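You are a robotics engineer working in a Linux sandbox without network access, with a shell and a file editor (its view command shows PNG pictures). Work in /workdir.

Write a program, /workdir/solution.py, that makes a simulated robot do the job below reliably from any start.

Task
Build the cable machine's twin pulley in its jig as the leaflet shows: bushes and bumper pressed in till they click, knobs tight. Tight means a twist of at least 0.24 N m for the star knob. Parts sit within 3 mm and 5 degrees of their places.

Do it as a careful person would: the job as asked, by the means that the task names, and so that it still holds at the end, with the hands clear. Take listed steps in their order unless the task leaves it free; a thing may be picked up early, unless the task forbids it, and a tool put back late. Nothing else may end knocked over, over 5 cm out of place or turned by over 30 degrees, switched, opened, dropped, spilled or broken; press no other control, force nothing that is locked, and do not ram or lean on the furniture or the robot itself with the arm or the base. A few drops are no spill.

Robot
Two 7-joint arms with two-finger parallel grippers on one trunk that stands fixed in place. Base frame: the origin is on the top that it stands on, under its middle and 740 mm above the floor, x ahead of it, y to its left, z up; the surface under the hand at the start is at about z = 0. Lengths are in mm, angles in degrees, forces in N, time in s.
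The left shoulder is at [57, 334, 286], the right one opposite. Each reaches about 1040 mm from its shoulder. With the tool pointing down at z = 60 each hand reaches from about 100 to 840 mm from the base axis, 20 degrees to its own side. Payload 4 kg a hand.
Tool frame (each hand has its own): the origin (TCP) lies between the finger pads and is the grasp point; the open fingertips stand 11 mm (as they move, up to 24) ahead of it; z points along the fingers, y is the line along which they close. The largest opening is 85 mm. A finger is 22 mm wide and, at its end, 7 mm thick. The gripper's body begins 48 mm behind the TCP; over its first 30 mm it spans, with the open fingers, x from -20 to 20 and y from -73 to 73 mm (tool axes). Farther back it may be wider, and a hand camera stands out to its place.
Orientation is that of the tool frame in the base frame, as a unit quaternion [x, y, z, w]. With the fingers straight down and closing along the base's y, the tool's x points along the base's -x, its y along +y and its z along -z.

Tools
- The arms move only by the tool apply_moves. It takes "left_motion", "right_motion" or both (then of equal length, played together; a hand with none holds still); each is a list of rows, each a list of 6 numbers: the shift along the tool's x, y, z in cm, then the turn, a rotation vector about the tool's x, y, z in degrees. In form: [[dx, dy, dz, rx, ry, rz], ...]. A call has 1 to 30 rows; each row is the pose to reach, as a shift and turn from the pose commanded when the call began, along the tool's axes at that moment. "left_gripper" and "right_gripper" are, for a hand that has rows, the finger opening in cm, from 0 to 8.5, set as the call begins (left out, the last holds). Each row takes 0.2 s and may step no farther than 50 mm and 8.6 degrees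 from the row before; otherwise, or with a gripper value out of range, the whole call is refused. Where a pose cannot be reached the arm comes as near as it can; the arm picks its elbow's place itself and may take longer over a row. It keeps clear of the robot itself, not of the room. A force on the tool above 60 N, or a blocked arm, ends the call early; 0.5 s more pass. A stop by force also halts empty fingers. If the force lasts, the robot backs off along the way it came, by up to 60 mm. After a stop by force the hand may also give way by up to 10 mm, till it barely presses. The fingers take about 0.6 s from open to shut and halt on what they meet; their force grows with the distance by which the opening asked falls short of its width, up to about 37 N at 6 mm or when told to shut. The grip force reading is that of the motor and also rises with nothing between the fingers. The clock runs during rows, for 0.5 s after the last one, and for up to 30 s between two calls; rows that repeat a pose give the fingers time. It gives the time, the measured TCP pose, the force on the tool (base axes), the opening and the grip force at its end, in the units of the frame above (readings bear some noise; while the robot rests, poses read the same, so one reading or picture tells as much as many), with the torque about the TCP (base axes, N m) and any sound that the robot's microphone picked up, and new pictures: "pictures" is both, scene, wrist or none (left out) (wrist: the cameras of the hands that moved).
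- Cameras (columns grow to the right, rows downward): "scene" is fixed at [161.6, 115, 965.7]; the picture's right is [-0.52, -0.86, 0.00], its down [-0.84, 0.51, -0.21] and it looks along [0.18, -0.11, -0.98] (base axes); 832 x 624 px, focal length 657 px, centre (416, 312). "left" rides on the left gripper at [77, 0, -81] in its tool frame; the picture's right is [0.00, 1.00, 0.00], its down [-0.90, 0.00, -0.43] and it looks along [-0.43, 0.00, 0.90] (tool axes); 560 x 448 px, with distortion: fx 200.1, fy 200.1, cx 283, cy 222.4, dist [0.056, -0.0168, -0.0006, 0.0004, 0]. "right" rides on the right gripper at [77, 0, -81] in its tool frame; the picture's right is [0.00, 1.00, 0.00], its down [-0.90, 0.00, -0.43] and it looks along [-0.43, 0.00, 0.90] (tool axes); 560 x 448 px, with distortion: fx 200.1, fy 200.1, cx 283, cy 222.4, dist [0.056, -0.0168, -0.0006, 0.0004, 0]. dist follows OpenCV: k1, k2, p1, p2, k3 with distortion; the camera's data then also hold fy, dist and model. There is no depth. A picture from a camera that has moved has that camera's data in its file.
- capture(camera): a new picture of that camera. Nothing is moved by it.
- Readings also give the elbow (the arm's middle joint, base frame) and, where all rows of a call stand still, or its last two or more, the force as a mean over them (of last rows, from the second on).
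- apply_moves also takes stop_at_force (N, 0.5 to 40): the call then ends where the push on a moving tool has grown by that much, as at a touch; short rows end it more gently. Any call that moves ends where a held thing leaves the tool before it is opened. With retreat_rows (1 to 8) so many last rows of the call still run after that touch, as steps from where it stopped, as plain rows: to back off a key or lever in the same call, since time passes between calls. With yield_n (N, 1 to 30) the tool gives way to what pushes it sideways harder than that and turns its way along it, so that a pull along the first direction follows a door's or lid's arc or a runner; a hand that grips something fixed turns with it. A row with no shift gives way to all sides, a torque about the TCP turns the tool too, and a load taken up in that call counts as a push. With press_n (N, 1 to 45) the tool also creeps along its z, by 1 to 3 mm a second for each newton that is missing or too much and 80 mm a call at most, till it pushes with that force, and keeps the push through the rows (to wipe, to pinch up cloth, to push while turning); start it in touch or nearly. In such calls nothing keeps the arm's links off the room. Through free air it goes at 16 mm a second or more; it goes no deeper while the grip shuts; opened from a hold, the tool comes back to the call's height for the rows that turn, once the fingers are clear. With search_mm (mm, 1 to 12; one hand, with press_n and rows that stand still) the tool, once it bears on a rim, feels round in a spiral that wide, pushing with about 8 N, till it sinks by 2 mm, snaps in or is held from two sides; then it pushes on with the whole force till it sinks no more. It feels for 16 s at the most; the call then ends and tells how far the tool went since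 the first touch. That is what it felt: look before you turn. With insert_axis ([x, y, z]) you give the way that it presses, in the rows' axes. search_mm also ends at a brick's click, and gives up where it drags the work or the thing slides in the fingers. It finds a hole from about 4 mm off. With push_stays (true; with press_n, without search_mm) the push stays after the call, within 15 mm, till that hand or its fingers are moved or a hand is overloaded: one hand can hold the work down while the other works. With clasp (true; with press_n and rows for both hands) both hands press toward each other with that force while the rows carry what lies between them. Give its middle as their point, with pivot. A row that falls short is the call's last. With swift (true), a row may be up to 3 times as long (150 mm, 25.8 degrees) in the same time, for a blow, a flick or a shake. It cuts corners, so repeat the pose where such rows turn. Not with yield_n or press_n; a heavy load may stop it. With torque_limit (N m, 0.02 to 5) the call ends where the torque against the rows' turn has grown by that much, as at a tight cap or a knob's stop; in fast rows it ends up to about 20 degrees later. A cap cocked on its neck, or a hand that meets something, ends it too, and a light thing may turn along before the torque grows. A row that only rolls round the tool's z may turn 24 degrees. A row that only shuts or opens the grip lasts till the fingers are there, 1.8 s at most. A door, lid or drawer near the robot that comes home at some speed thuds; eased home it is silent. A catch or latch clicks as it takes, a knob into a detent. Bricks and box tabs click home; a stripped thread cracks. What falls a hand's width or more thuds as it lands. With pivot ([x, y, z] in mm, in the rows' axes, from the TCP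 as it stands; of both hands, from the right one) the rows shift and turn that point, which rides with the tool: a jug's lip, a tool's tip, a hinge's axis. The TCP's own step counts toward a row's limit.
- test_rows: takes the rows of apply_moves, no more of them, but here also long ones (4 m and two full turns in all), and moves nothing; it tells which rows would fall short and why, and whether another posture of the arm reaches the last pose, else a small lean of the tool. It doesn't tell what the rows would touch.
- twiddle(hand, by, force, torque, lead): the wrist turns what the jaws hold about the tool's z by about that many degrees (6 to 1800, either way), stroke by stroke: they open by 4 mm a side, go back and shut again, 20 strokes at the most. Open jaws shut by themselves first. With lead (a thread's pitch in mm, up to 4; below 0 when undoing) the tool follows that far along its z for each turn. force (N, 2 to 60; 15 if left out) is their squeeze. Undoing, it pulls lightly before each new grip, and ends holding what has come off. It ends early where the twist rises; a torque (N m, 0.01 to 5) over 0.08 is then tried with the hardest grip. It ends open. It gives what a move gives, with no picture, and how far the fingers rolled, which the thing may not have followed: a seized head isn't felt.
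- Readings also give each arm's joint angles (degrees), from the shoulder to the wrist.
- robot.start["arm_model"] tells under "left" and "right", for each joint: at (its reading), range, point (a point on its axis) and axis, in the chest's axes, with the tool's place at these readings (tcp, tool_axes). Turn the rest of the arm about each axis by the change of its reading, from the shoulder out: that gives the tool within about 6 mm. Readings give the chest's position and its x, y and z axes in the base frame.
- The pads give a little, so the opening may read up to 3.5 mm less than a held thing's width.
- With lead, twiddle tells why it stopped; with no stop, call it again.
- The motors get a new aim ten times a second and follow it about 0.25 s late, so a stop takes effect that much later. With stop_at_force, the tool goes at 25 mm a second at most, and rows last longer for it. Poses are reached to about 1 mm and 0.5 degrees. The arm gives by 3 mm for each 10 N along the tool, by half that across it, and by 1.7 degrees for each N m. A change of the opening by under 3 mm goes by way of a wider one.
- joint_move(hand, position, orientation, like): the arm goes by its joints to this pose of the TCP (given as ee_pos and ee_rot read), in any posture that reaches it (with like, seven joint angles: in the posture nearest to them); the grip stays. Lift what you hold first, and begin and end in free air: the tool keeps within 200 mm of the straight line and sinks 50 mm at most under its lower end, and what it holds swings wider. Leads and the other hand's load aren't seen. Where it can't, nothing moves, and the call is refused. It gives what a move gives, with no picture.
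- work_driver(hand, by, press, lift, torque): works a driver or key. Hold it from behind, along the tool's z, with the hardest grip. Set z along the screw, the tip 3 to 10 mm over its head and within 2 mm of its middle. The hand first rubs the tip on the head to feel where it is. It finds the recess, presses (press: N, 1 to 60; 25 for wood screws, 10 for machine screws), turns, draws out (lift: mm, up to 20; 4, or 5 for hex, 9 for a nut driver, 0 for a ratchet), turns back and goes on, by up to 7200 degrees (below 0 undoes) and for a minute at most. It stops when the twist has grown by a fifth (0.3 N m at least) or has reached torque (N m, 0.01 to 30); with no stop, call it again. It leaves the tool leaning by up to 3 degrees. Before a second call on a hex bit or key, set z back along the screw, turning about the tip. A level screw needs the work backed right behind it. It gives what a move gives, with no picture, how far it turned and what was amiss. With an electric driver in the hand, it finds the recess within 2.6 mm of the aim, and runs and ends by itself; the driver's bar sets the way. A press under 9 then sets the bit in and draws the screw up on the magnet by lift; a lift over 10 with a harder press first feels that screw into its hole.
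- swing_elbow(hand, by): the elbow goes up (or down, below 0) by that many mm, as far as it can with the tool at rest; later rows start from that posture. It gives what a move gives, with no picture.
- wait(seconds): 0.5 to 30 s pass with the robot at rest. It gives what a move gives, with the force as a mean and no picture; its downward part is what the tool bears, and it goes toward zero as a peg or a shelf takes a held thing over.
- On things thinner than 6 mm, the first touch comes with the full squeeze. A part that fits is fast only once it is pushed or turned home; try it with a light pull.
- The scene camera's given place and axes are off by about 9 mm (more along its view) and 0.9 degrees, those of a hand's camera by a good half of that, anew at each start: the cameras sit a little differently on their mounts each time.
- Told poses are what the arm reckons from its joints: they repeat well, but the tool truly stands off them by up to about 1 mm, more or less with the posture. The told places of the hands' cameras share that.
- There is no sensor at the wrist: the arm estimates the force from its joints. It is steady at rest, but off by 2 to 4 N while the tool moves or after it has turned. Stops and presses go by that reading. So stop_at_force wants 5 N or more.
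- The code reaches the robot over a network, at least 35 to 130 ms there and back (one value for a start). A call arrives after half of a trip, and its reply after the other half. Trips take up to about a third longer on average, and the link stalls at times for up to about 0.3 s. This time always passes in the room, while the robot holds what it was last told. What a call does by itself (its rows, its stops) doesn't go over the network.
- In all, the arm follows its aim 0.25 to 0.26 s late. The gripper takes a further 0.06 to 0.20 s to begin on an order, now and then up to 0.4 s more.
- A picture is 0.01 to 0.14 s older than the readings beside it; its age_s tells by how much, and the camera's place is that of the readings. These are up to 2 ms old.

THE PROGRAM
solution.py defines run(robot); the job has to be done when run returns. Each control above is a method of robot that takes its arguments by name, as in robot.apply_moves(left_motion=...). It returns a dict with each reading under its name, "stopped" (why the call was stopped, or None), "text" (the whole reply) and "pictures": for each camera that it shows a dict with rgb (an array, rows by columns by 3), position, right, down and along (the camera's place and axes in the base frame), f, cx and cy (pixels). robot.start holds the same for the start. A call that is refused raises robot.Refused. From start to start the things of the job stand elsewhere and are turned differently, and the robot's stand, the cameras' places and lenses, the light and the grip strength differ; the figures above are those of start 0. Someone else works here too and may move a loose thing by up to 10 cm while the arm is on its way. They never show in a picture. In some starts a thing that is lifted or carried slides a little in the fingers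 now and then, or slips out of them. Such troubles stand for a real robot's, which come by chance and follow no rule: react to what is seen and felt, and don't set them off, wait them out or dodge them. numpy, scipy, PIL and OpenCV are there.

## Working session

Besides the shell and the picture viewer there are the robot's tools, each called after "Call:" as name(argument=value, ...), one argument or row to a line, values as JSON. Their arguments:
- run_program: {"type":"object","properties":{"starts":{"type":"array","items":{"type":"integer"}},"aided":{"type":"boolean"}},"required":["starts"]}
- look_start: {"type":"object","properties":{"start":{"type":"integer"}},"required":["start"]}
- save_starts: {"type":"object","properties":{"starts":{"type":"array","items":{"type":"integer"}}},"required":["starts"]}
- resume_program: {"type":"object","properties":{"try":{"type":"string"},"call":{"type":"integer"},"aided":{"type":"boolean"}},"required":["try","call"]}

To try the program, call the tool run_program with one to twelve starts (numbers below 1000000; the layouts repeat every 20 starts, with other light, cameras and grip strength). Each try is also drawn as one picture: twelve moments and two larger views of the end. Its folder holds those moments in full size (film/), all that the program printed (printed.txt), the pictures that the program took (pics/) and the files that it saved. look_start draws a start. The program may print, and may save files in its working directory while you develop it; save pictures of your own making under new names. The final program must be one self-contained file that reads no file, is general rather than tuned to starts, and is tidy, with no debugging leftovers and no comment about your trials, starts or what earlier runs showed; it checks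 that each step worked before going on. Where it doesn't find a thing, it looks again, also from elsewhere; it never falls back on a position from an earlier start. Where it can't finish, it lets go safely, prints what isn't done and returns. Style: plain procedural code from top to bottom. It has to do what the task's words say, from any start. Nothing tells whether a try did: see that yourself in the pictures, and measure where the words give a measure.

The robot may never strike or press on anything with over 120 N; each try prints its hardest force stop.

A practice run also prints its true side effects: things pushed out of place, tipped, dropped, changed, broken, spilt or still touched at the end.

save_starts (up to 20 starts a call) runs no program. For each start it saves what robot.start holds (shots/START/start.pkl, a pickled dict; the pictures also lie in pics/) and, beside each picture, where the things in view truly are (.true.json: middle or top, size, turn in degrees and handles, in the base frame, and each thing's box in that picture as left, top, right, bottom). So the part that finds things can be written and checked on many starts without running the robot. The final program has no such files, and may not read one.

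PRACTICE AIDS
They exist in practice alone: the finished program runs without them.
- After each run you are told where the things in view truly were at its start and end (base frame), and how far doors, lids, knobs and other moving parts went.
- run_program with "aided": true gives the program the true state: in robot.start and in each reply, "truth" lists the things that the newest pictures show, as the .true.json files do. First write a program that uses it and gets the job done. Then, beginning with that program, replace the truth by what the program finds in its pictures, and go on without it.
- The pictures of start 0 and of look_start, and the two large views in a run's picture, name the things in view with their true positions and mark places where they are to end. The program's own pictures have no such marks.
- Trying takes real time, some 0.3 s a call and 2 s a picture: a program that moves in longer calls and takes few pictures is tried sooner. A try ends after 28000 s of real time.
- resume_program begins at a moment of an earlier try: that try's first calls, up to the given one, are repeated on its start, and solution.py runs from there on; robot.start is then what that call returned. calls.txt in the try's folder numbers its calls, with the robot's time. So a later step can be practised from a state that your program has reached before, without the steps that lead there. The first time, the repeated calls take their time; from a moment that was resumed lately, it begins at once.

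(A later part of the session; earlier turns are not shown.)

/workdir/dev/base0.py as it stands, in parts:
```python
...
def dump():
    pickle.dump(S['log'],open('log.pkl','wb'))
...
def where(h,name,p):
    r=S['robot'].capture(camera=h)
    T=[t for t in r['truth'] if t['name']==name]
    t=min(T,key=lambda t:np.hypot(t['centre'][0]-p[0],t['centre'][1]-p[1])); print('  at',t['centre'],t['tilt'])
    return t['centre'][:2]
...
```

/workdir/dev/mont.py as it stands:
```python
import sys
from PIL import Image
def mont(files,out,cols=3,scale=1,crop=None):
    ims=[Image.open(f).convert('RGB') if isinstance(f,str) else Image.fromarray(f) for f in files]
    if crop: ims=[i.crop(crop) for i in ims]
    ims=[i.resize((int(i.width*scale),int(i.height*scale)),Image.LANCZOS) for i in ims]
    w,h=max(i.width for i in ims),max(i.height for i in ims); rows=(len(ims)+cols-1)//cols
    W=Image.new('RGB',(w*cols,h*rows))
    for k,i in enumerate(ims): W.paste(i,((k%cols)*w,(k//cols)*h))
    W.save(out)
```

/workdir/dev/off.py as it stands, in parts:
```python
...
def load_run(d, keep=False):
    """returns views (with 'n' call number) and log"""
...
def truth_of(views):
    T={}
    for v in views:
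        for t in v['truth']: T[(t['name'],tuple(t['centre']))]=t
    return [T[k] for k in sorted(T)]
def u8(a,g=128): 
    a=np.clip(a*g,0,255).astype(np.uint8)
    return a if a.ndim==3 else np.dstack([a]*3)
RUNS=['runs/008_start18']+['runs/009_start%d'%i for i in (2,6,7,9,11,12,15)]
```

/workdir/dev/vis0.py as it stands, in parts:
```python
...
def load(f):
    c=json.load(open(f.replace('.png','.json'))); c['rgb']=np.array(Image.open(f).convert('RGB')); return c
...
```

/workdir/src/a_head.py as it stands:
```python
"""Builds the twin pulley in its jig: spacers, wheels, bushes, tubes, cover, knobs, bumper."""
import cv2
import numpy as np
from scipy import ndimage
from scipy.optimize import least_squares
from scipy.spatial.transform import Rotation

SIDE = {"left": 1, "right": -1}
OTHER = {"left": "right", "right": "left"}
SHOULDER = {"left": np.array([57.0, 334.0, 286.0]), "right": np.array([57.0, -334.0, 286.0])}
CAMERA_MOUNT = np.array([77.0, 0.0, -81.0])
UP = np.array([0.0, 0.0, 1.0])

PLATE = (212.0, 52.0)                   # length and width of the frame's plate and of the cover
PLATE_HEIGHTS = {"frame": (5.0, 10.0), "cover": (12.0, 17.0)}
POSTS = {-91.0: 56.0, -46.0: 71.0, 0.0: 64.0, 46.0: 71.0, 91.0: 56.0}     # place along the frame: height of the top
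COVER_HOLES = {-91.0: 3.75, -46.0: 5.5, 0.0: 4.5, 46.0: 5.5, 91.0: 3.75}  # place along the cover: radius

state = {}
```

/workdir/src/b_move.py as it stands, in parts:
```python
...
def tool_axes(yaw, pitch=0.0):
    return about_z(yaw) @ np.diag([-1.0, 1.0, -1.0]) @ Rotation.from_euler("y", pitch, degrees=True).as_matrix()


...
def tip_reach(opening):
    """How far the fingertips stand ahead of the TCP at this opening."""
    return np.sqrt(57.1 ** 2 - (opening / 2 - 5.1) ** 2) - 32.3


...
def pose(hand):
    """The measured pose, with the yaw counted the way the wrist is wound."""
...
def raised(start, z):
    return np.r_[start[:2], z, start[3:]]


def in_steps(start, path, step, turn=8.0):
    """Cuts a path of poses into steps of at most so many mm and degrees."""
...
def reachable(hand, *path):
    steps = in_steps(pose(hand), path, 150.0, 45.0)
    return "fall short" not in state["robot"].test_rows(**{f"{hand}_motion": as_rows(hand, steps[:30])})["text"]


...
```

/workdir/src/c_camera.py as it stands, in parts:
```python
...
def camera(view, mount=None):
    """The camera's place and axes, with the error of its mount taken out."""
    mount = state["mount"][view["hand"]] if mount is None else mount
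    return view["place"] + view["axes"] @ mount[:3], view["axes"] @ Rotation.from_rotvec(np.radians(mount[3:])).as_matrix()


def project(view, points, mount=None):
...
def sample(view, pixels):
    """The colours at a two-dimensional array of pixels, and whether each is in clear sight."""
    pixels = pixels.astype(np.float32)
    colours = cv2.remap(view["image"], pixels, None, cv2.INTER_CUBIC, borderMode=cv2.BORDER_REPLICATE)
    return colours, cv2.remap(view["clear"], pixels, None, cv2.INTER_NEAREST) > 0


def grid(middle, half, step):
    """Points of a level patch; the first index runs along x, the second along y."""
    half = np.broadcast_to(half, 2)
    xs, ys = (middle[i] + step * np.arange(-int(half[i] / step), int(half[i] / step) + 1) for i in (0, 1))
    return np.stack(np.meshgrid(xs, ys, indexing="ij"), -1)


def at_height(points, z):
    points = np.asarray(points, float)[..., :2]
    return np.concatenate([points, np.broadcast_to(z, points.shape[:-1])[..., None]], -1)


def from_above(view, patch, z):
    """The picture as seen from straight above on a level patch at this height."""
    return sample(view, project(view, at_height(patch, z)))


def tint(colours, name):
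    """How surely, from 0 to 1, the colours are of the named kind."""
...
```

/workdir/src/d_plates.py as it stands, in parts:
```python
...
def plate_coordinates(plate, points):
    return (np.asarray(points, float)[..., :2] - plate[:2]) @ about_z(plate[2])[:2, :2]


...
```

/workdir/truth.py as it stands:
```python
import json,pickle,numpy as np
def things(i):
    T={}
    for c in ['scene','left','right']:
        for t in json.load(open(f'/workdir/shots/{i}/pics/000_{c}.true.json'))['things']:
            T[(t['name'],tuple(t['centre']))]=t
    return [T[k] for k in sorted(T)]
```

View /workdir/v/a.png

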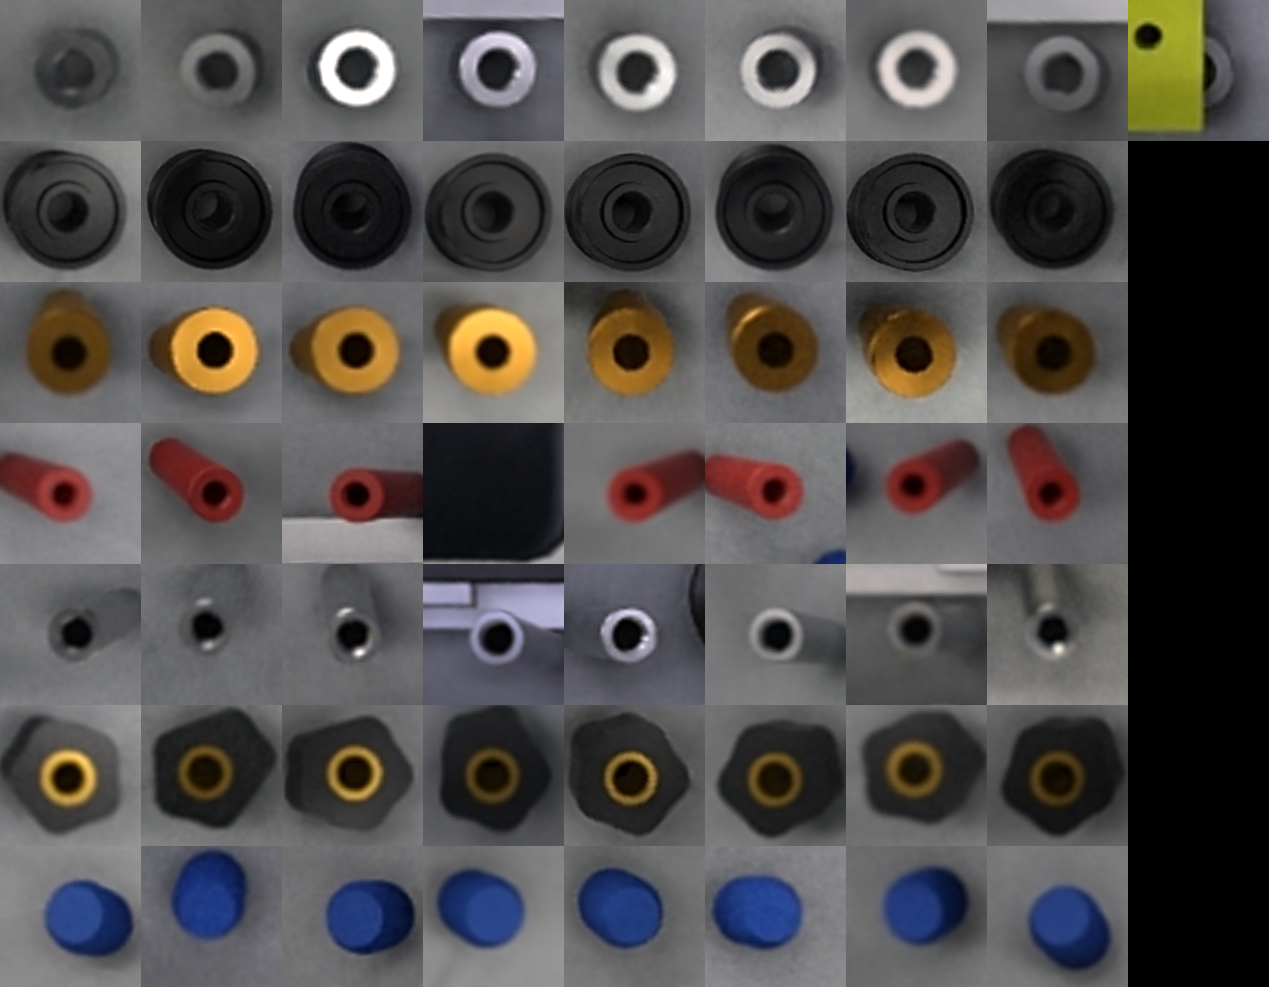

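```bash
cd /workdir && python3 - <<'EOF'
s=open('src/a_head.py').read()
s=s.replace('''
state = {}''','''
# For each kind of part: its height and width, the round edges that show from above as
# (height, radius), and the zones of its top as (inner radius, outer radius, colour).
PARTS = {
    "short spacer": {"height": 10.0, "width": 21.0, "rings": [(10, 10.5), (10, 5.5)],
                     "zones": [(6.5, 9.5, "grey"), (12, 17, "grey")]},
    "wheel": {"height": 20.0, "width": 57.0, "rings": [(20, 28.5), (20, 28.5), (20, 9.0)],
              "zones": [(0, 27, "dark"), (32, 40, "grey")]},
    "bush": {"height": 28.0, "width": 24.0, "rings": [(28, 12.0), (28, 5.0)],
             "zones": [(0, 3.5, "dark"), (6.5, 11, "brass")]},
    "long spacer": {"height": 39.0, "width": 15.5, "rings": [(39, 7.5), (39, 4.4), (39, 4.4)],
                    "zones": [(0, 3, "dark"), (5.5, 11, "grey")]},
    "guard": {"height": 39.0, "width": 15.5, "rings": [(39, 7.7), (39, 3.6)],
              "zones": [(0, 2.5, "dark"), (4.5, 7, "red")]},
    "knob": {"height": 18.0, "width": 32.0, "rings": [(18, 7.6), (18, 5.0)],
             "zones": [(0, 3.5, "dark"), (5.5, 7, "brass"), (9.5, 13, "dark")]},
    "bumper": {"height": 18.0, "width": 21.0, "rings": [(18, 8.0), (13, 10.6), (0, 10.6)],
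               "zones": [(0, 8, "blue"), (16, 20, "grey")]},
}

state = {}''')
open('src/a_head.py','w').write(s)
EOF
cat > src/e_parts.py <<'EOF'


# ---------------------------------------------------------------- finding the loose parts

def edge_directions(colours, step):
    """Each point's edge as a vector at twice the edge's angle, so that both ways of a step count alike."""
    image = np.sqrt(np.clip(colours, 0.02, 1.6))
    dx, dy = (ndimage.gaussian_filter(image, (0.6 / step, 0.6 / step, 0), order=order) / step
              for order in ((1, 0, 0), (0, 1, 0)))
    xx, yy, xy = (dx * dx).sum(-1), (dy * dy).sum(-1), (dx * dy).sum(-1)
    size = np.sqrt(xx + yy) + 1e-6
    return np.stack([xx - yy, 2 * xy], -1) / (size * (size + 0.05))[..., None]


def round_mean(field, step, inner, outer):
    """The mean of a field over a ring round each point; of edge directions, how well they follow the ring."""
    x, y = np.moveaxis(grid((0, 0), outer + step, step), -1, 0)
    radius, angle = np.hypot(x, y), np.arctan2(y, x)
    ring = np.clip((outer - radius) / step + 0.5, 0, 1) * np.clip((radius - inner) / step + 0.5 + (inner <= 0), 0, 1)
    ring /= ring.sum()
    if field.ndim == 2:
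        return cv2.filter2D(field, -1, ring, borderType=cv2.BORDER_CONSTANT)
    return sum(cv2.filter2D(field[..., i], -1, ring * wave(2 * angle), borderType=cv2.BORDER_CONSTANT)
               for i, wave in enumerate((np.cos, np.sin)))


def level_evidence(views, patch, z, tints):
    """Edges and colours on a level patch, averaged over the views that see each point, the nearer ones more."""
    step = patch[1, 0, 0] - patch[0, 0, 0]
    sums, total = {name: 0.0 for name in ("edges", *tints)}, 1e-9
    for view in views:
        colours, clear = from_above(view, patch, z)
        offsets = at_height(patch, z) - camera(view)[0]
        weight = (clear * (offsets[..., 2] * 300) ** 2 / (offsets ** 2).sum(-1) ** 2).astype(np.float32)
        total = total + weight
        sums["edges"] = sums["edges"] + edge_directions(colours, step) * weight[..., None]
        for name in tints:
            sums[name] = sums[name] + tint(colours, name) * weight
    return {name: np.asarray(field / (total[..., None] if name == "edges" else total), np.float32) for name, field in sums.items()}


def part_scores(views, kind, patch, lift=0.0):
    """How well the edges and how well the colours speak for such a part standing at each point."""
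    part, step = PARTS[kind], patch[1, 0, 0] - patch[0, 0, 0]
    tints = {name for _, _, name in part["zones"]}
    levels = {z: level_evidence(views, patch, z + lift, tints if z == part["height"] else ()) for z in {z for z, _ in part["rings"]}}
    edges = np.mean([round_mean(levels[z]["edges"], step, radius - step / 2, radius + step / 2) for z, radius in part["rings"]], 0)
    zones = [round_mean(levels[part["height"]][name], step, inner, outer) for inner, outer, name in part["zones"]]
    return edges, zones
EOF
cat > /tmp/t.py <<'EOF'
exec(open('dev/off.py').read())
import time
M=pickle.load(open('dev/mounts.pkl','rb'))
NAME={'short spacer':'short spacer','wheel':'pulley wheel','bush':'brass bush','guard':'cable guard','long spacer':'long spacer','knob':'star knob','bumper':'rubber bumper'}
out={}
for r in RUNS:
    V,log=load_run(r); state['mount']=M[r]; T=truth_of(V[:10]); t0=time.time()
    patch=grid((300,-20),(320,460),1.5)
    for k in PARTS:
        e,z=part_scores(V[2:10],k,patch); out[r,k]=(e,z,[t['centre'][:2] for t in T if t['name']==NAME[k]])
    print(r,time.time()-t0)
pickle.dump((patch,out),open('/tmp/sc.pkl','wb'))
EOF
python3 /tmp/t.py; cat > /tmp/t2.py <<'EOF'
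exec(open('dev/off.py').read())
patch,out=pickle.load(open('/tmp/sc.pkl','rb'))
for k in PARTS:
    print(k)
    for r in RUNS:
        e,z,T=out[r,k]; s=np.clip(e,0,1)*np.prod([np.clip(q/0.7,0,1) for q in z],0)
        pk=np.argwhere((s==ndimage.maximum_filter(s,15))&(s>0.02)); pk=sorted(map(tuple,pk),key=lambda p:-s[p])
        line=''; nf=0
        for p in pk[:12]:
            d=min(np.linalg.norm(patch[p]-t) for t in T)
            if d<5: line+=' T%.2f(%.2f %s d%.1f)'%(s[p],e[p],' '.join('%.1f'%q[p] for q in z),d)
            elif nf<1: nf+=1; line+=' F%.2f(%.2f %s @%d,%d)'%(s[p],e[p],' '.join('%.1f'%q[p] for q in z),*patch[p])
        print('  ',r[-2:],len(T),line)
EOF
python3 /tmp/t2.py
```

```text
runs/008_start18 8.123883724212646
runs/009_start2 5.958469867706299
runs/009_start6 6.130885362625122
runs/009_start7 6.768386602401733
runs/009_start9 6.229248762130737
runs/009_start11 6.704341173171997
runs/009_start12 6.354501008987427
runs/009_start15 6.82377815246582
short spacer
   18 2  T0.57(0.57 1.0 1.0 d1.1) T0.44(0.44 1.0 1.0 d1.1) F0.24(0.24 1.0 1.0 @145,-422)
   t2 2  T0.55(0.55 1.0 1.0 d0.7) T0.33(0.33 1.0 1.0 d0.7) F0.19(0.20 0.8 0.7 @142,-473)
   t6 2  T0.53(0.53 1.0 1.0 d1.0) T0.45(0.45 1.0 1.0 d0.7) F0.17(0.17 1.0 1.0 @340,-23)
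   t7 2  T0.45(0.45 1.0 1.0 d1.0) T0.38(0.38 1.0 1.0 d1.1) F0.18(0.18 1.0 1.0 @342,-255)
   t9 2  T0.53(0.53 1.0 1.0 d1.6) F0.17(0.17 1.0 1.0 @241,26)
   11 2  T0.49(0.49 1.0 1.0 d1.1) T0.32(0.32 1.0 1.0 d2.9) F0.18(0.18 1.0 1.0 @333,-146)
   12 2  T0.54(0.54 1.0 1.0 d1.4) T0.36(0.36 1.0 1.0 d1.1) F0.21(0.21 0.8 1.0 @570,-435)
   15 2  T0.55(0.55 1.0 1.0 d0.0) T0.37(0.37 1.0 1.0 d1.1) F0.19(0.19 0.9 0.7 @144,-471)
wheel
   18 2  T0.44(0.44 0.7 0.9 d1.8) T0.30(0.38 0.6 1.0 d2.2) F0.11(0.11 0.8 0.9 @277,95)
   t2 2  T0.46(0.46 0.8 0.9 d1.1) T0.44(0.44 0.8 1.0 d1.1) F0.12(0.12 0.8 0.8 @276,47)
   t6 2  T0.48(0.48 0.8 0.9 d1.1) T0.38(0.38 1.0 0.9 d1.1) F0.12(0.12 0.9 0.8 @372,-60)
   t7 2  T0.52(0.52 0.9 0.9 d1.4) T0.40(0.40 1.0 0.9 d1.1) F0.12(0.12 0.9 0.8 @372,-60)
   t9 2  T0.45(0.45 1.0 0.9 d1.1) T0.40(0.40 1.0 0.9 d1.1) F0.11(0.11 0.8 0.8 @276,-3)
   11 2  T0.49(0.49 0.8 0.9 d1.4) T0.46(0.46 0.8 0.9 d1.5) F0.12(0.12 0.9 0.8 @372,139)
   12 2  T0.44(0.44 0.8 0.8 d0.7) T0.43(0.43 0.9 0.9 d1.1) F0.13(0.13 0.9 0.8 @324,-9)
   15 2  T0.46(0.46 0.9 1.0 d0.5) T0.41(0.41 0.7 1.0 d1.8) F0.13(0.21 0.4 1.0 @312,-273)
bush
   18 2  T0.60(0.60 1.0 1.0 d1.1) T0.50(0.50 1.0 1.0 d1.1) F0.19(0.19 0.8 0.7 @303,-410)
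   t2 2  T0.63(0.63 1.0 1.0 d1.0) T0.55(0.55 0.9 1.0 d1.8) F0.19(0.19 0.9 0.7 @301,-462)
   t6 2  T0.61(0.61 1.0 1.0 d0.7) T0.61(0.61 1.0 1.0 d0.7) F0.19(0.31 0.7 0.4 @301,122)
   t7 2  T0.61(0.61 1.0 0.9 d0.5) T0.60(0.60 1.0 0.7 d0.5) F0.19(0.31 0.9 0.4 @424,-414)
   t9 2  T0.56(0.56 0.8 1.0 d0.7) T0.52(0.52 1.0 1.0 d2.2) F0.18(0.28 0.7 0.5 @114,-152)
   11 2  T0.61(0.61 1.0 1.0 d0.5) T0.52(0.52 1.0 1.0 d1.1) F0.15(0.16 0.8 0.7 @402,-360)
   12 2  T0.52(0.52 0.9 1.0 d1.4) T0.46(0.46 0.8 1.0 d1.1) F0.20(0.28 1.0 0.5 @468,-338)
   15 2  T0.56(0.56 0.8 1.0 d1.8) T0.56(0.56 0.9 1.0 d1.4) F0.21(0.29 0.8 0.5 @309,-273)
long spacer
   18 1  T0.60(0.60 0.9 1.0 d1.1) F0.28(0.48 0.7 0.4 @355,-153)
   t2 1  T0.40(0.40 1.0 1.0 d2.5) F0.28(0.49 0.6 0.5 @178,-161)
   t6 1  T0.43(0.43 1.0 1.0 d1.0) F0.37(0.37 0.8 0.9 @393,409)
   t7 1  T0.45(0.45 1.0 1.0 d0.5) F0.33(0.33 0.8 0.9 @393,409)
   t9 1  T0.45(0.45 1.0 1.0 d1.1) F0.28(0.51 0.6 0.4 @190,-57)
   11 1  T0.52(0.52 1.0 1.0 d0.5) F0.24(0.28 0.7 0.6 @282,-68)
   12 1  F0.34(0.48 0.7 0.5 @237,221) T0.34(0.34 0.8 1.0 d1.1)
   15 1  T0.50(0.50 1.0 1.0 d1.8) F0.25(0.33 0.5 1.0 @183,1)
guard
   18 2  T0.50(0.52 0.7 0.9 d1.6) T0.49(0.49 0.8 1.0 d1.8) F0.05(0.11 0.7 0.3 @459,122)
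   t2 2  T0.49(0.49 0.7 0.9 d1.0) T0.28(0.33 0.6 0.8 d2.5) F0.07(0.13 0.7 0.4 @469,0)
   t6 2  T0.55(0.55 0.9 1.0 d0.7) T0.54(0.54 0.9 1.0 d0.7) F0.07(0.10 0.5 0.7 @262,389)
   t7 2  T0.52(0.52 0.9 1.0 d1.6) T0.46(0.51 0.6 1.0 d1.1) F0.10(0.18 0.5 0.5 @249,391)
   t9 2  T0.51(0.51 0.7 1.0 d0.7) T0.50(0.50 0.8 1.0 d0.0) F0.07(0.13 0.8 0.4 @463,-6)
   11 2  T0.50(0.51 0.7 1.0 d1.1) T0.42(0.42 0.8 0.9 d2.2) F0.07(0.16 0.6 0.4 @586,95)
   12 2  T0.49(0.49 0.8 0.9 d0.5) T0.36(0.41 0.6 0.9 d0.5) F0.05(0.11 0.6 0.4 @208,434)
   15 2  T0.46(0.46 0.8 1.0 d1.5) T0.32(0.41 0.5 0.8 d1.5) F0.07(0.14 0.7 0.4 @438,-36)
knob
   18 2  T0.43(0.43 1.0 0.9 0.9 d1.1) T0.43(0.57 0.8 0.8 0.5 d1.1) F0.13(0.18 0.9 0.9 0.5 @309,-416)
   t2 2  T0.62(0.62 1.0 0.8 0.7 d1.0) T0.56(0.57 0.9 0.8 0.7 d1.0) F0.14(0.17 0.9 0.9 0.6 @304,-465)
   t6 2  T0.63(0.63 1.0 0.9 0.8 d0.5) T0.57(0.57 1.0 1.0 1.0 d1.1) F0.03(0.19 0.5 1.0 0.2 @360,62)
   t7 2  T0.54(0.54 1.0 0.9 1.0 d1.1) T0.49(0.49 1.0 0.9 1.0 d1.1) F0.03(0.26 0.6 0.9 0.1 @250,-324)
   t9 2  T0.57(0.57 1.0 0.9 1.0 d0.5) T0.49(0.49 0.9 0.9 0.9 d0.7) F0.04(0.22 0.6 0.9 0.2 @55,73)
   11 2  T0.62(0.62 0.9 1.0 0.7 d0.0) T0.59(0.59 0.9 1.0 0.9 d1.5) F0.12(0.18 1.0 0.8 0.5 @408,-366)
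   12 2  T0.46(0.60 0.9 0.9 0.5 d1.0) T0.41(0.41 1.0 1.0 1.0 d2.5) F0.04(0.24 0.7 0.9 0.1 @93,73)
   15 2  T0.55(0.55 1.0 1.0 1.0 d0.5) T0.55(0.55 0.9 0.9 0.8 d1.0) F0.16(0.19 1.0 0.9 0.6 @307,-467)
bumper
   18 1  T0.43(0.43 1.0 0.9 d1.0) F0.19(0.21 0.6 0.7 @288,389)
   t2 1  T0.33(0.33 1.0 0.8 d2.2) F0.21(0.22 0.7 0.7 @285,341)
   t6 1  T0.44(0.44 1.0 0.9 d0.0) F0.19(0.21 0.7 0.6 @387,241)
   t7 1  T0.44(0.44 1.0 0.9 d1.6) F0.18(0.19 0.7 0.7 @477,235)
   t9 1  T0.42(0.42 1.0 1.0 d0.7) F0.21(0.22 0.7 0.7 @285,290)
   11 1  T0.39(0.39 1.0 0.9 d1.8) F0.16(0.16 1.0 0.8 @304,-311)
   12 1  T0.46(0.46 1.0 0.9 d1.1) F0.21(0.22 0.7 0.7 @427,286)
   15 1  T0.39(0.39 1.0 1.0 d0.7) F0.21(0.22 0.7 0.7 @286,340)
```

```bash
cd /workdir && cat > /tmp/t.py <<'EOF'
exec(open('dev/off.py').read())
from truth import things
K={'short spacer','pulley wheel','brass bush','cable guard','long spacer','star knob','rubber bumper'}
seen={}
for i in range(20):
    T=things(i)
    cov=[t for t in T if t['name']=='cover plate'][0]; c=np.array(cov['centre'][:2]); fr=[t for t in T if t['name']=='pulley frame']
    f=np.array(fr[0]['centre'][:2]) if fr else c-[110,0]
    s=''
    for t in T:
        if t['name'] in K:
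            p=np.array(t['centre'][:2]); d=p-c; e=p-f
            if abs(d[0])<62 and abs(d[1])<150: s+=' %s cov%s'%(t['name'].split()[-1]+str(int(t['size'][2])),d.astype(int))
            elif abs(e[0])<75 and abs(e[1])<160: s+=' %s jig%s'%(t['name'].split()[-1]+str(int(t['size'][2])),e.astype(int))
        else: seen.setdefault(t['name'],(t['size'],t['foot_top_z']))
    print(i,f,c-f,cov['yaw'],[(t['name'][:3],(np.array(t['centre'][:2])-f).astype(int).tolist(),t['yaw']) for t in T if 'leaflet' in t['name']],s)
print(seen)
V,log=load_run('runs/009_start9'); print([t['centre'] for t in truth_of(V) if t['name']=='short spacer'])
EOF
PYTHONPATH=. python3 /tmp/t.py
```

```text
Traceback (most recent call last):
  File "/tmp/t.py", line 1, in <module>
    exec(open('dev/off.py').read())
    ~~~~^^^^^^^^^^^^^^^^^^^^^^^^^^^
  File "<string>", line 8, in <module>
  File "/workdir/src/a_head.py", line 2, in <module>
    import cv2
ModuleNotFoundError: No module named 'cv2'
```

```bash
cd /workdir && echo $PYTHONPATH; sed -i 's/^from truth import things/sys.path.insert(0,"."); from truth import things/' /tmp/t.py; python3 /tmp/t.py
```

```text
0 [376.  10.] [115.  -3.] -90.0 []  spacer39 cov[  22 -142] spacer10 cov[-52 -25] knob18 jig[-73 148]
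1 [326.  10.] [110.   0.] -90.0 [] 
2 [276. -40.] [110.   0.] -90.0 [('pul', [285, -22], -92.0)]  guard39 cov[-50 -26] bumper18 cov[  12 -147] spacer10 cov[-54  63]
3 [376.  60.] [110.   0.] -90.0 [('pul', [264, 99], -91.0), ('tap', [189, -520], -90.0)] 
4 [376.  60.] [110.   0.] -90.0 [('pul', [277, -40], -86.0)]  knob18 cov[-22 139]
5 [326. -40.] [110.   0.] -90.0 [('pul', [297, 51], -90.0)]  guard39 cov[-43 146]
6 [ 376. -140.] [110.   0.] -90.0 []  guard39 jig[-51  22]
7 [ 376. -140.] [110.   0.] -90.0 [('pul', [284, 16], -95.0)]  spacer39 cov[-60 -41] spacer10 cov[-53  14]
8 [326.  10.] [110.   0.] -90.0 [('pul', [282, -39], -86.0)]  spacer10 cov[  6 139]
9 [276. -90.] [110.   0.] -90.0 [('pul', [279, 24], -91.0), ('tap', [189, -520], -90.0)]  spacer39 cov[-51 140] spacer10 cov[ 12 104]
10 [376. -40.] [110.   0.] -90.0 [('pul', [301, -11], -92.0)]  guard39 jig[-18 154]
11 [376.  60.] [110.   0.] -90.0 [('tap', [189, -520], -90.0)]  spacer10 cov[58 19]
12 [326. -90.] [110.   0.] -90.0 [('pul', [301, 31], -89.0)]  spacer39 cov[-57  72]
13 [376.  60.] [110.   0.] -90.0 [('pul', [274, -44], -95.0)]  spacer10 jig[-72 137]
14 [376. -40.] [110.   0.] -90.0 [('pul', [276, 64], -94.0)] 
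15 [276. -40.] [110.   0.] -90.0 [('pul', [255, -56], -89.0), ('tap', [189, -520], -90.0)] 
16 [376.  10.] [110.   0.] -90.0 [('tap', [189, -520], -90.0)]  guard39 cov[ 57 -75]
17 [376.  60.] [110.   0.] -90.0 [('tap', [189, -520], -90.0)]  bush28 jig[ -63 -144] guard39 jig[ 42 133]
18 [276.  10.] [110.   0.] -90.0 [('pul', [277, 54], -89.0), ('tap', [189, -520], -90.0)]  bush28 jig[ 65 152]
19 [376.  10.] [110.   0.] -90.0 [('pul', [286, -68], -93.0)]  spacer10 cov[ 30 145]
{'cover plate': ([212.0, 52.0, 5.0], [12.0, 17.0]), 'locker eight key': ([28.0, 12.0, 54.0], [0.0, 12.0]), 'locker ten key': ([28.0, 12.0, 54.0], [0.0, 12.0]), 'pulley frame': ([212.0, 52.0, 66.0], [5.0, 71.0]), 'locker six key': ([28.0, 12.0, 54.0], [0.0, 12.0]), 'pulley leaflet': ([420.0, 193.0, 265.0], [0.0, 265.0]), 'tap leaflet': ([420.0, 193.0, 265.0], [0.0, 265.0]), 'worn valve': ([21.0, 21.0, 47.0], [0.0, 47.0]), 'tap lever': ([29.0, 54.0, 17.0], [0.0, 17.0]), 'tap bonnet': ([37.0, 37.0, 42.0], [0.0, 42.0])}
[[103.0, -38.0, 5.0], [398.0, 14.0, 5.0]]
```

```bash
cd /workdir
cat > /tmp/t.py <<'EOF'
exec(open('dev/off.py').read())
M=pickle.load(open('dev/mounts.pkl','rb'))
def odd_pixels(view):
    image=cv2.GaussianBlur(view['image'],(0,0),1.0)
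    level=image.mean(-1)
    chroma=np.abs(image-level[...,None]).sum(-1)/(level+0.15)
    slope=np.hypot(cv2.Sobel(level,-1,1,0),cv2.Sobel(level,-1,0,1))/8/(level+0.15)
    odd=((chroma>0.11)|(slope>0.03)|(level<0.42)).astype(np.uint8)
    return cv2.morphologyEx(odd,cv2.MORPH_CLOSE,cv2.getStructuringElement(cv2.MORPH_ELLIPSE,(9,9)))
ims=[]
for r in RUNS[:6]:
    V,log=load_run(r); state['mount']=M[r]
    P=grid((350,0),(420,640),2.0); odd=0; cnt=0; col=0
    for v in V[:10]:
        px=project(v,at_height(P,2)).astype(np.float32); c,cl=sample(v,px)
        o=cv2.remap(odd_pixels(v),px,None,cv2.INTER_NEAREST)>0
        odd=odd+1*(o&cl); cnt=cnt+1*cl; col=col+c*cl[...,None]
    im=u8(col/np.maximum(cnt,1)[...,None]); m=(odd>=0.8*cnt)
    im[m]=im[m]*0.5+[127,0,127]
    ims.append(im[::-1,::-1])
mont(ims,'v/a.png',2)
EOF
python3 /tmp/t.py
```

```text
(no output)
```

View /workdir/v/a.png

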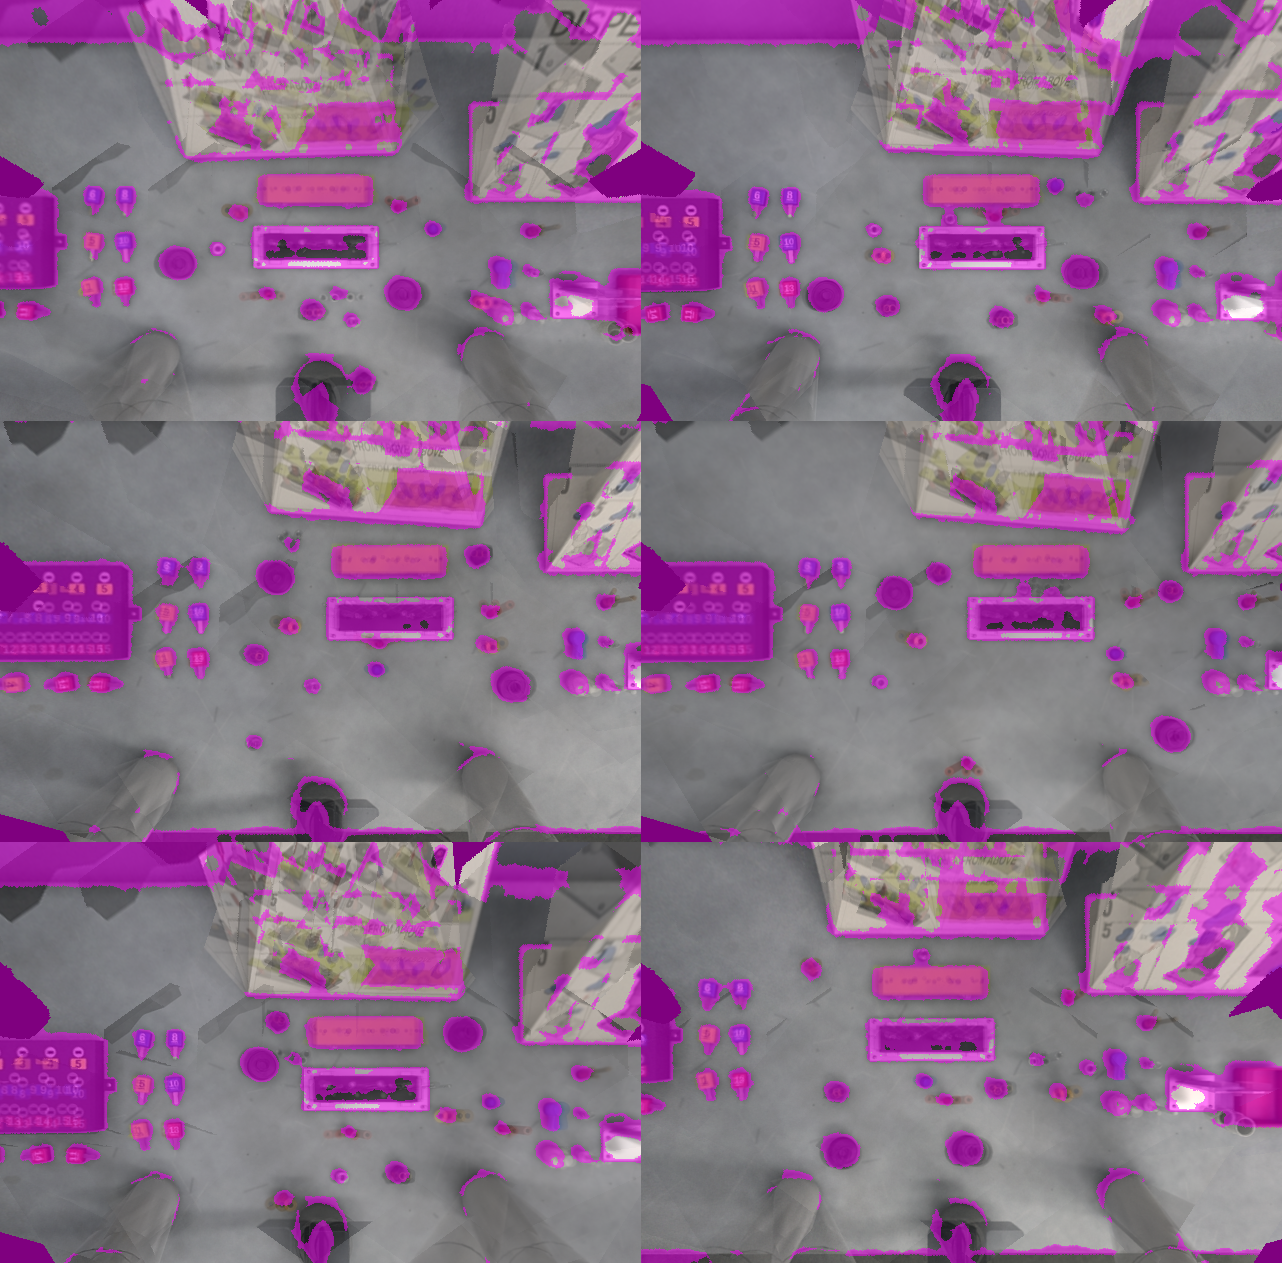

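```bash
cd /workdir && cat >> src/e_parts.py <<'EOF'


def likeness(views, kind, patch, lift=0.0):
    edges, zones = part_scores(views, kind, patch, lift)
    return np.clip(edges, 0, 1) * np.prod([np.clip(zone / 0.7, 0, 1) for zone in zones], 0)


def peaks(score, patch, least):
    tops = np.argwhere((score == ndimage.maximum_filter(score, 9)) & (score > least))
    return sorted(((float(score[i, j]), patch[i, j]) for i, j in tops), key=lambda peak: -peak[0])


def pinpoint(views, kind, near, lift=0.0, reach=5.0):
    """The exact place of a part that stands near this point, and how much it looks like that part."""
    size = max(outer for _, outer, _ in PARTS[kind]["zones"])
    patch = grid(near, reach + size + 4, 0.4)
    score = likeness(views, kind, patch, lift) * (np.linalg.norm(patch - near[:2], axis=-1) <= reach)
    weight = np.maximum(score - 0.85 * score.max(), 0) + 1e-12
    weight *= np.linalg.norm(patch - patch.reshape(-1, 2)[score.argmax()], axis=-1) < 2
    return (patch * weight[..., None]).sum((0, 1)) / weight.sum(), float(score.max())


def on_jig(points, margin=0.0):
    return (np.abs(plate_coordinates(state["frame"], points)) < np.array(JIG) / 2 + margin).all(-1)


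def on_cover(points, margin=0.0):
    return (np.abs(plate_coordinates(state["cover"], points)) < np.array(PLATE) / 2 + margin).all(-1)


def find_parts(views, patch):
    """The parts still wanted that stand on this patch of the bench; each spot goes to the kind that suits it best."""
    spots = [(score, kind, place) for kind in PARTS
             for score, place in peaks(likeness(views, kind, patch), patch, 0.24)
             if not on_jig(place) and not on_cover(place, -6)]
    taken, found = [], []
    for score, kind, place in sorted(spots, key=lambda spot: -spot[0] * (0.85 if "spacer" in spot[1] else 1)):
        if any(np.linalg.norm(place - other) < width / 2 + 5 for other, width in taken):
            continue
        taken.append((place, PARTS[kind]["width"]))
        if sum(part["kind"] == kind for part in found) < state["wanted"].count(kind):
            found.append({"kind": kind, "place": place, "score": score})
    return found
EOF
cat > src/f_room.py <<'EOF'


# ---------------------------------------------------------------- what stands in the way

BENCH = grid((350, 0), (420, 640), 2.0)
LEVELS = np.array([0, 6, 11, 19, 29, 40, 51, 60, 72, 90, 110, 135, 160, 200, 240, 270])


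def odd_pixels(view):
    """Where the picture shows anything but bare bench."""
    image = cv2.GaussianBlur(view["image"], (0, 0), 1.0)
    level = image.mean(-1) + 0.15
    colour = np.abs(image - image.mean(-1, keepdims=True)).sum(-1) / level
    slope = np.hypot(cv2.Sobel(level, -1, 1, 0), cv2.Sobel(level, -1, 0, 1)) / 8 / level
    odd = ((colour > 0.13) | (slope > 0.03) | (level < 0.55)).astype(np.uint8)
    return cv2.morphologyEx(odd, cv2.MORPH_CLOSE, cv2.getStructuringElement(cv2.MORPH_ELLIPSE, (9, 9)))


def map_bench(views, parts):
    """Notes the heights of the leaflets, which lean back, and of all other things that are not the job's."""
    odd, warmth, count = 0, 0.0, 0
    for view in views:
        pixels = project(view, at_height(BENCH, 2.0)).astype(np.float32)
        colours, clear = sample(view, pixels)
        odd = odd + cv2.remap(odd_pixels(view), pixels, None, cv2.INTER_NEAREST) * clear
        warmth = warmth + np.clip((colours[..., 0] - colours[..., 2]) / (colours.mean(-1) + 0.05), 0, 0.12) * clear
        count = count + clear
    known = on_jig(BENCH, 7) | on_cover(BENCH, 12)
    for part in parts:
        known |= np.linalg.norm(BENCH - part["place"], axis=-1) < PARTS[part["kind"]]["width"] / 2 + 11
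    clutter = ndimage.binary_fill_holes((odd >= 0.8 * count) & ~known) & ~known
    state["clutter"] = ndimage.binary_opening(clutter, np.ones((3, 3)))
    paper = (ndimage.uniform_filter(warmth / np.maximum(count, 1), 3) > 0.06) & ~known & (BENCH[..., 0] > state["frame"][0])
    labels, _ = ndimage.label(ndimage.binary_opening(ndimage.binary_closing(paper, np.ones((3, 3))), np.ones((11, 11))))
    sizes = np.bincount(labels.ravel())
    depth = 2.0 * np.cumsum(np.maximum.accumulate((labels > 0) & (sizes[labels] > 2500), axis=0), axis=0)
    state["leaflets"] = np.minimum(depth * np.tan(np.radians(70)), 268)


def free_room(without=None):
    """For each of the levels, how far each point of the bench is from anything that reaches higher."""
    heights = np.maximum(state["leaflets"], 50.0 * (state["clutter"] & (state["leaflets"] == 0)))
    along, across = np.abs(np.moveaxis(plate_coordinates(state["frame"], BENCH), -1, 0))
    heights[on_jig(BENCH)] = 10
    heights[(along < 100) & (across < 8)] = 71
    if "wheel" in state["fitted"]:
        heights[np.hypot(along - 46, across) < 29] = 50
    if "cover" in state["fitted"]:
        heights[(along < PLATE[0] / 2) & (across < PLATE[1] / 2)] = 71
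    along, across = np.abs(np.moveaxis(plate_coordinates(state["cover"], BENCH), -1, 0))
    if without != "cover":
        heights[(np.abs(along - 55) < 6) & (across < 36)] = 17
        if "cover" not in state["fitted"]:
            heights[on_cover(BENCH)] = 17
    for part in state["loose"]:
        if part is not without:
            size = PARTS[part["kind"]]
            heights[np.linalg.norm(BENCH - part["place"], axis=-1) < size["width"] / 2 + 1] = size["height"]
    return np.array([2.0 * cv2.distanceTransform((heights <= level).astype(np.uint8), cv2.DIST_L2, 5) - 1 for level in LEVELS])


def gripper_points(opening):
    """Points on the underside of the fingers, the palm, the wrist and the camera, in the tool's frame."""
    half, tip = opening / 2, tip_reach(opening)
    outline = [(half, tip), (half + 4, tip), (half + 7, tip), (half + 10, tip - 15), (half + 14, tip - 32),
               (half + 22, tip - 38), (half + 30, tip - 50), (half + 31, tip - 60), (0, -48), (half / 2, -48)]
    points = [[x, side * y, z] for y, z in outline for x in (-11, -4, 4, 11) for side in (-1, 1)]
    points += [[x, y, -48] for x in (-20, 20) for y in np.linspace(-1, 1, 9) * (half + 30)]
    points += [[48 * np.cos(angle), 48 * np.sin(angle), z] for angle in np.arange(16) * np.pi / 8 for z in (-78, -150, -230)]
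    points += [[x, y, z] for x, z in ((58, -70), (80, -76), (102, -88), (90, -125)) for y in (-24, 0, 24)]
    return np.array(points, float)


def room_at(room, points):
    cells = np.round((points[..., :2] - BENCH[0, 0]) / 2).astype(int).clip(0, np.array(BENCH.shape[:2]) - 1)
    level = np.searchsorted(LEVELS, points[..., 2] - 2, side="right").clip(1) - 1
    return np.where(points[..., 2] < 0, -1, room[level, cells[..., 0], cells[..., 1]])


def clearance(room, poses, opening):
    """The least distance between the gripper and anything on the bench, over these poses."""
    points = gripper_points(opening)
    return min(room_at(room, place[:3] + points @ tool_axes(*place[3:]).T).min() for place in np.array(poses, float))


def route(hand, goal, room, opening, *beyond):
    """A path in free air from where the hand is to a pose, from which the poses beyond are in reach; or None."""
    start, goal = pose(hand), np.array(goal, float)
    for z in (max(start[2], goal[2]), 310.0):
        first, last = raised(start, z), raised(goal, z)
        ways = [[], [np.r_[first[:3], last[3:]]], [np.r_[last[:3], first[3:]]]]
        for hub in ([state["frame"][0] - 40, (start[1] + goal[1]) / 2], [340, SIDE[hand] * 120], [340, goal[1]]):
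            ways.append([np.r_[hub, z, first[3:]], np.r_[hub, z, last[3:]]])
        for way in ways:
            path = [first, *way, last, goal]
            path = [step for before, step in zip([start, *path], path) if np.abs(step - before).max() > 1] or [goal]
            if clearance(room, in_steps(first, [*way, last], 15.0, 6.0), opening) > 15 and reachable(hand, *path, *beyond):
                return path
    return None
EOF
sed -i 's/^PLATE_HEIGHTS/JIG = (252.0, 88.0)\nPLATE_HEIGHTS/' src/a_head.py
cat > /tmp/t.py <<'EOF'
exec(open('dev/off.py').read())
import time
M=pickle.load(open('dev/mounts.pkl','rb'))
NAME={'short spacer':'short spacer','wheel':'pulley wheel','bush':'brass bush','guard':'cable guard','long spacer':'long spacer','knob':'star knob','bumper':'rubber bumper'}
ims=[]
for r in RUNS:
    V,log=load_run(r); state['mount']=M[r]; T=truth_of(V[:10])
    state['frame']=np.r_[[t['centre'][:2] for t in T if t['name']=='pulley frame'][0],90]; state['cover']=state['frame']+[110,0,0]
    state['wanted']=['short spacer','wheel','bush','guard','knob']*2+['long spacer','bumper']; state['fitted']=[]
    t0=time.time(); state['loose']=find_parts(V[2:10],grid((300,-20),(320,460),1.5)); t1=time.time()
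    print(r,len(state['loose']),[round(min(np.linalg.norm(p['place']-t['centre'][:2]) for t in T if t['name']==NAME[p['kind']])) for p in state['loose']],round(t1-t0,1))
    map_bench(V[2:10],state['loose']); t2=time.time(); room=free_room(); print(t2-t1,time.time()-t2)
    s=''
    for v in V[13:]:
        for p in state['loose']:
            if v['opening']<60 and np.linalg.norm(p['place']-v['tool_place'][:2])<6:
                q,sc=pinpoint([v],p['kind'],p['place']); s+=' %s %.2f %s'%(p['kind'][:4],sc,(q-p['place']).round(1))
    print(s)
    col=sum(c*cl[...,None] for c,cl in (from_above(v,BENCH,5) for v in V[2:10]))/np.maximum(sum(from_above(v,BENCH,5)[1]*1 for v in V[2:10]),1)[...,None]
    im=u8(col); m=room[0]<0; im[m]=im[m]*0.5+[127,0,127]; m=state['leaflets']>0; im[m]=im[m]*.5+[0,100,100]; ims.append(im[::-1,::-1])
mont(ims[:6],'v/a.png',2)
v=V[11]; c,cl=from_above(v,grid(state['frame'],(170,150),0.4),5); Image.fromarray(u8(c)[::-1,::-1]).save('v/b.png')
EOF
python3 /tmp/t.py
```

```text
runs/008_start18 12 [1, 1, 2, 1, 2, 1, 2, 1, 1, 1, 1, 2] 9.0
0.8190298080444336 0.16373300552368164
 bush 0.75 [-0.9  0. ] guar 0.75 [-0.2 -0.2] whee 0.68 [-1.8 -2.4] knob 0.74 [-0.1 -0.3] long 0.70 [-1.3  1.3] bump 0.61 [-0.5  0. ] shor 0.46 [-1.   1.8] shor 0.71 [-0.5  2.9]
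runs/009_start2 12 [1, 1, 1, 2, 1, 1, 1, 1, 2, 2, 2, 1] 7.8
0.7555537223815918 0.18689560890197754
 bush 0.88 [-0.6 -0.1] guar 0.74 [-0.   1.8] whee 0.64 [0.5 1.5] shor 0.88 [-0.1  0.8] shor 0.86 [0.1 0.4] long 0.67 [-0.7  0.1] bump 0.55 [-0.  -0.4] knob 0.83 [ 0.2 -1.7]
runs/009_start6 12 [0, 1, 1, 1, 1, 1, 1, 1, 0, 1, 1, 1] 7.2
0.7120821475982666 0.17603397369384766
 bush 0.83 [-1.1  0.4] long 0.69 [0.6 0. ] whee 0.64 [-0.2  0.7] shor 0.85 [-0.6  0.7] knob 0.89 [-0.1  0.6] guar 0.78 [-0.1  0.6] bump 0.61 [0.5 0.6] shor 0.86 [0.4 1.3]
runs/009_start7 12 [0, 0, 1, 2, 1, 1, 1, 2, 1, 1, 0, 1] 7.7
0.6987159252166748 0.17206907272338867
 bush 0.83 [-0.2 -0.7] whee 0.62 [1.2 0.2] bump 0.60 [ 0.1 -1.3] shor 0.86 [-0.4  1.2] knob 0.83 [-0.4  0.7] guar 0.00 [-15.3 -15.3] long 0.83 [1.2 0.6] shor 0.76 [0.4 0.5]
runs/009_start9 11 [0, 1, 2, 1, 0, 1, 1, 2, 1, 1, 1] 7.8
0.7532241344451904 0.16443848609924316
 bush 0.80 [0.8 1. ] long 0.86 [ 0.6 -1. ] whee 0.68 [ 0.9 -0.5] bump 0.57 [-0.8 -1.2] knob 0.89 [ 0.4 -0.6] guar 0.73 [0.7 0.6] shor 0.03 [ 4.8 -1.2]
runs/009_start11 12 [0, 0, 2, 1, 1, 1, 2, 0, 2, 1, 2, 3] 7.9
0.7913851737976074 0.214491605758667
 bush 0.79 [0.3 0.6] guar 0.72 [-0.3  0.5] bump 0.56 [0.1 0.9] shor 0.54 [-0.2  0.4] long 0.84 [0.2 0.7] whee 0.61 [0.3 0.9] shor 0.88 [-0.1  0.7] knob 0.84 [1.2 1.3]
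runs/009_start12 12 [1, 0, 1, 1, 1, 1, 1, 1, 2, 0, 1, 1] 7.7
0.7630667686462402 0.1585080623626709
 bush 0.76 [-0.5  0.1] whee 0.59 [-0.3  0.1] shor 0.54 [ 0.8 -0.2] shor 0.55 [-0.3  0.9] guar 0.73 [-2.2 -1.4] long 0.76 [-1.9 -1.3] bump 0.56 [-2.4 -1.5] knob 0.81 [-2.7 -0.5]
runs/009_start15 12 [2, 1, 0, 1, 0, 2, 0, 2, 2, 1, 2, 1] 8.1
0.7649435997009277 0.18702912330627441
 bush 0.76 [-0.8 -0.1] guar 0.67 [-0.1 -0.3] long 0.56 [-2.3  0.1] whee 0.63 [-0.7 -2.1] shor 0.86 [0.3 0.2] bump 0.60 [0.5 1.3] shor 0.56 [0.4 0.8] knob 0.80 [1. 1.]/workdir/src/f_room.py:59: RuntimeWarning: overflow encountered in multiply
  return np.array([2.0 * cv2.distanceTransform((heights <= level).astype(np.uint8), cv2.DIST_L2, 5) - 1 for level in LEVELS])
```

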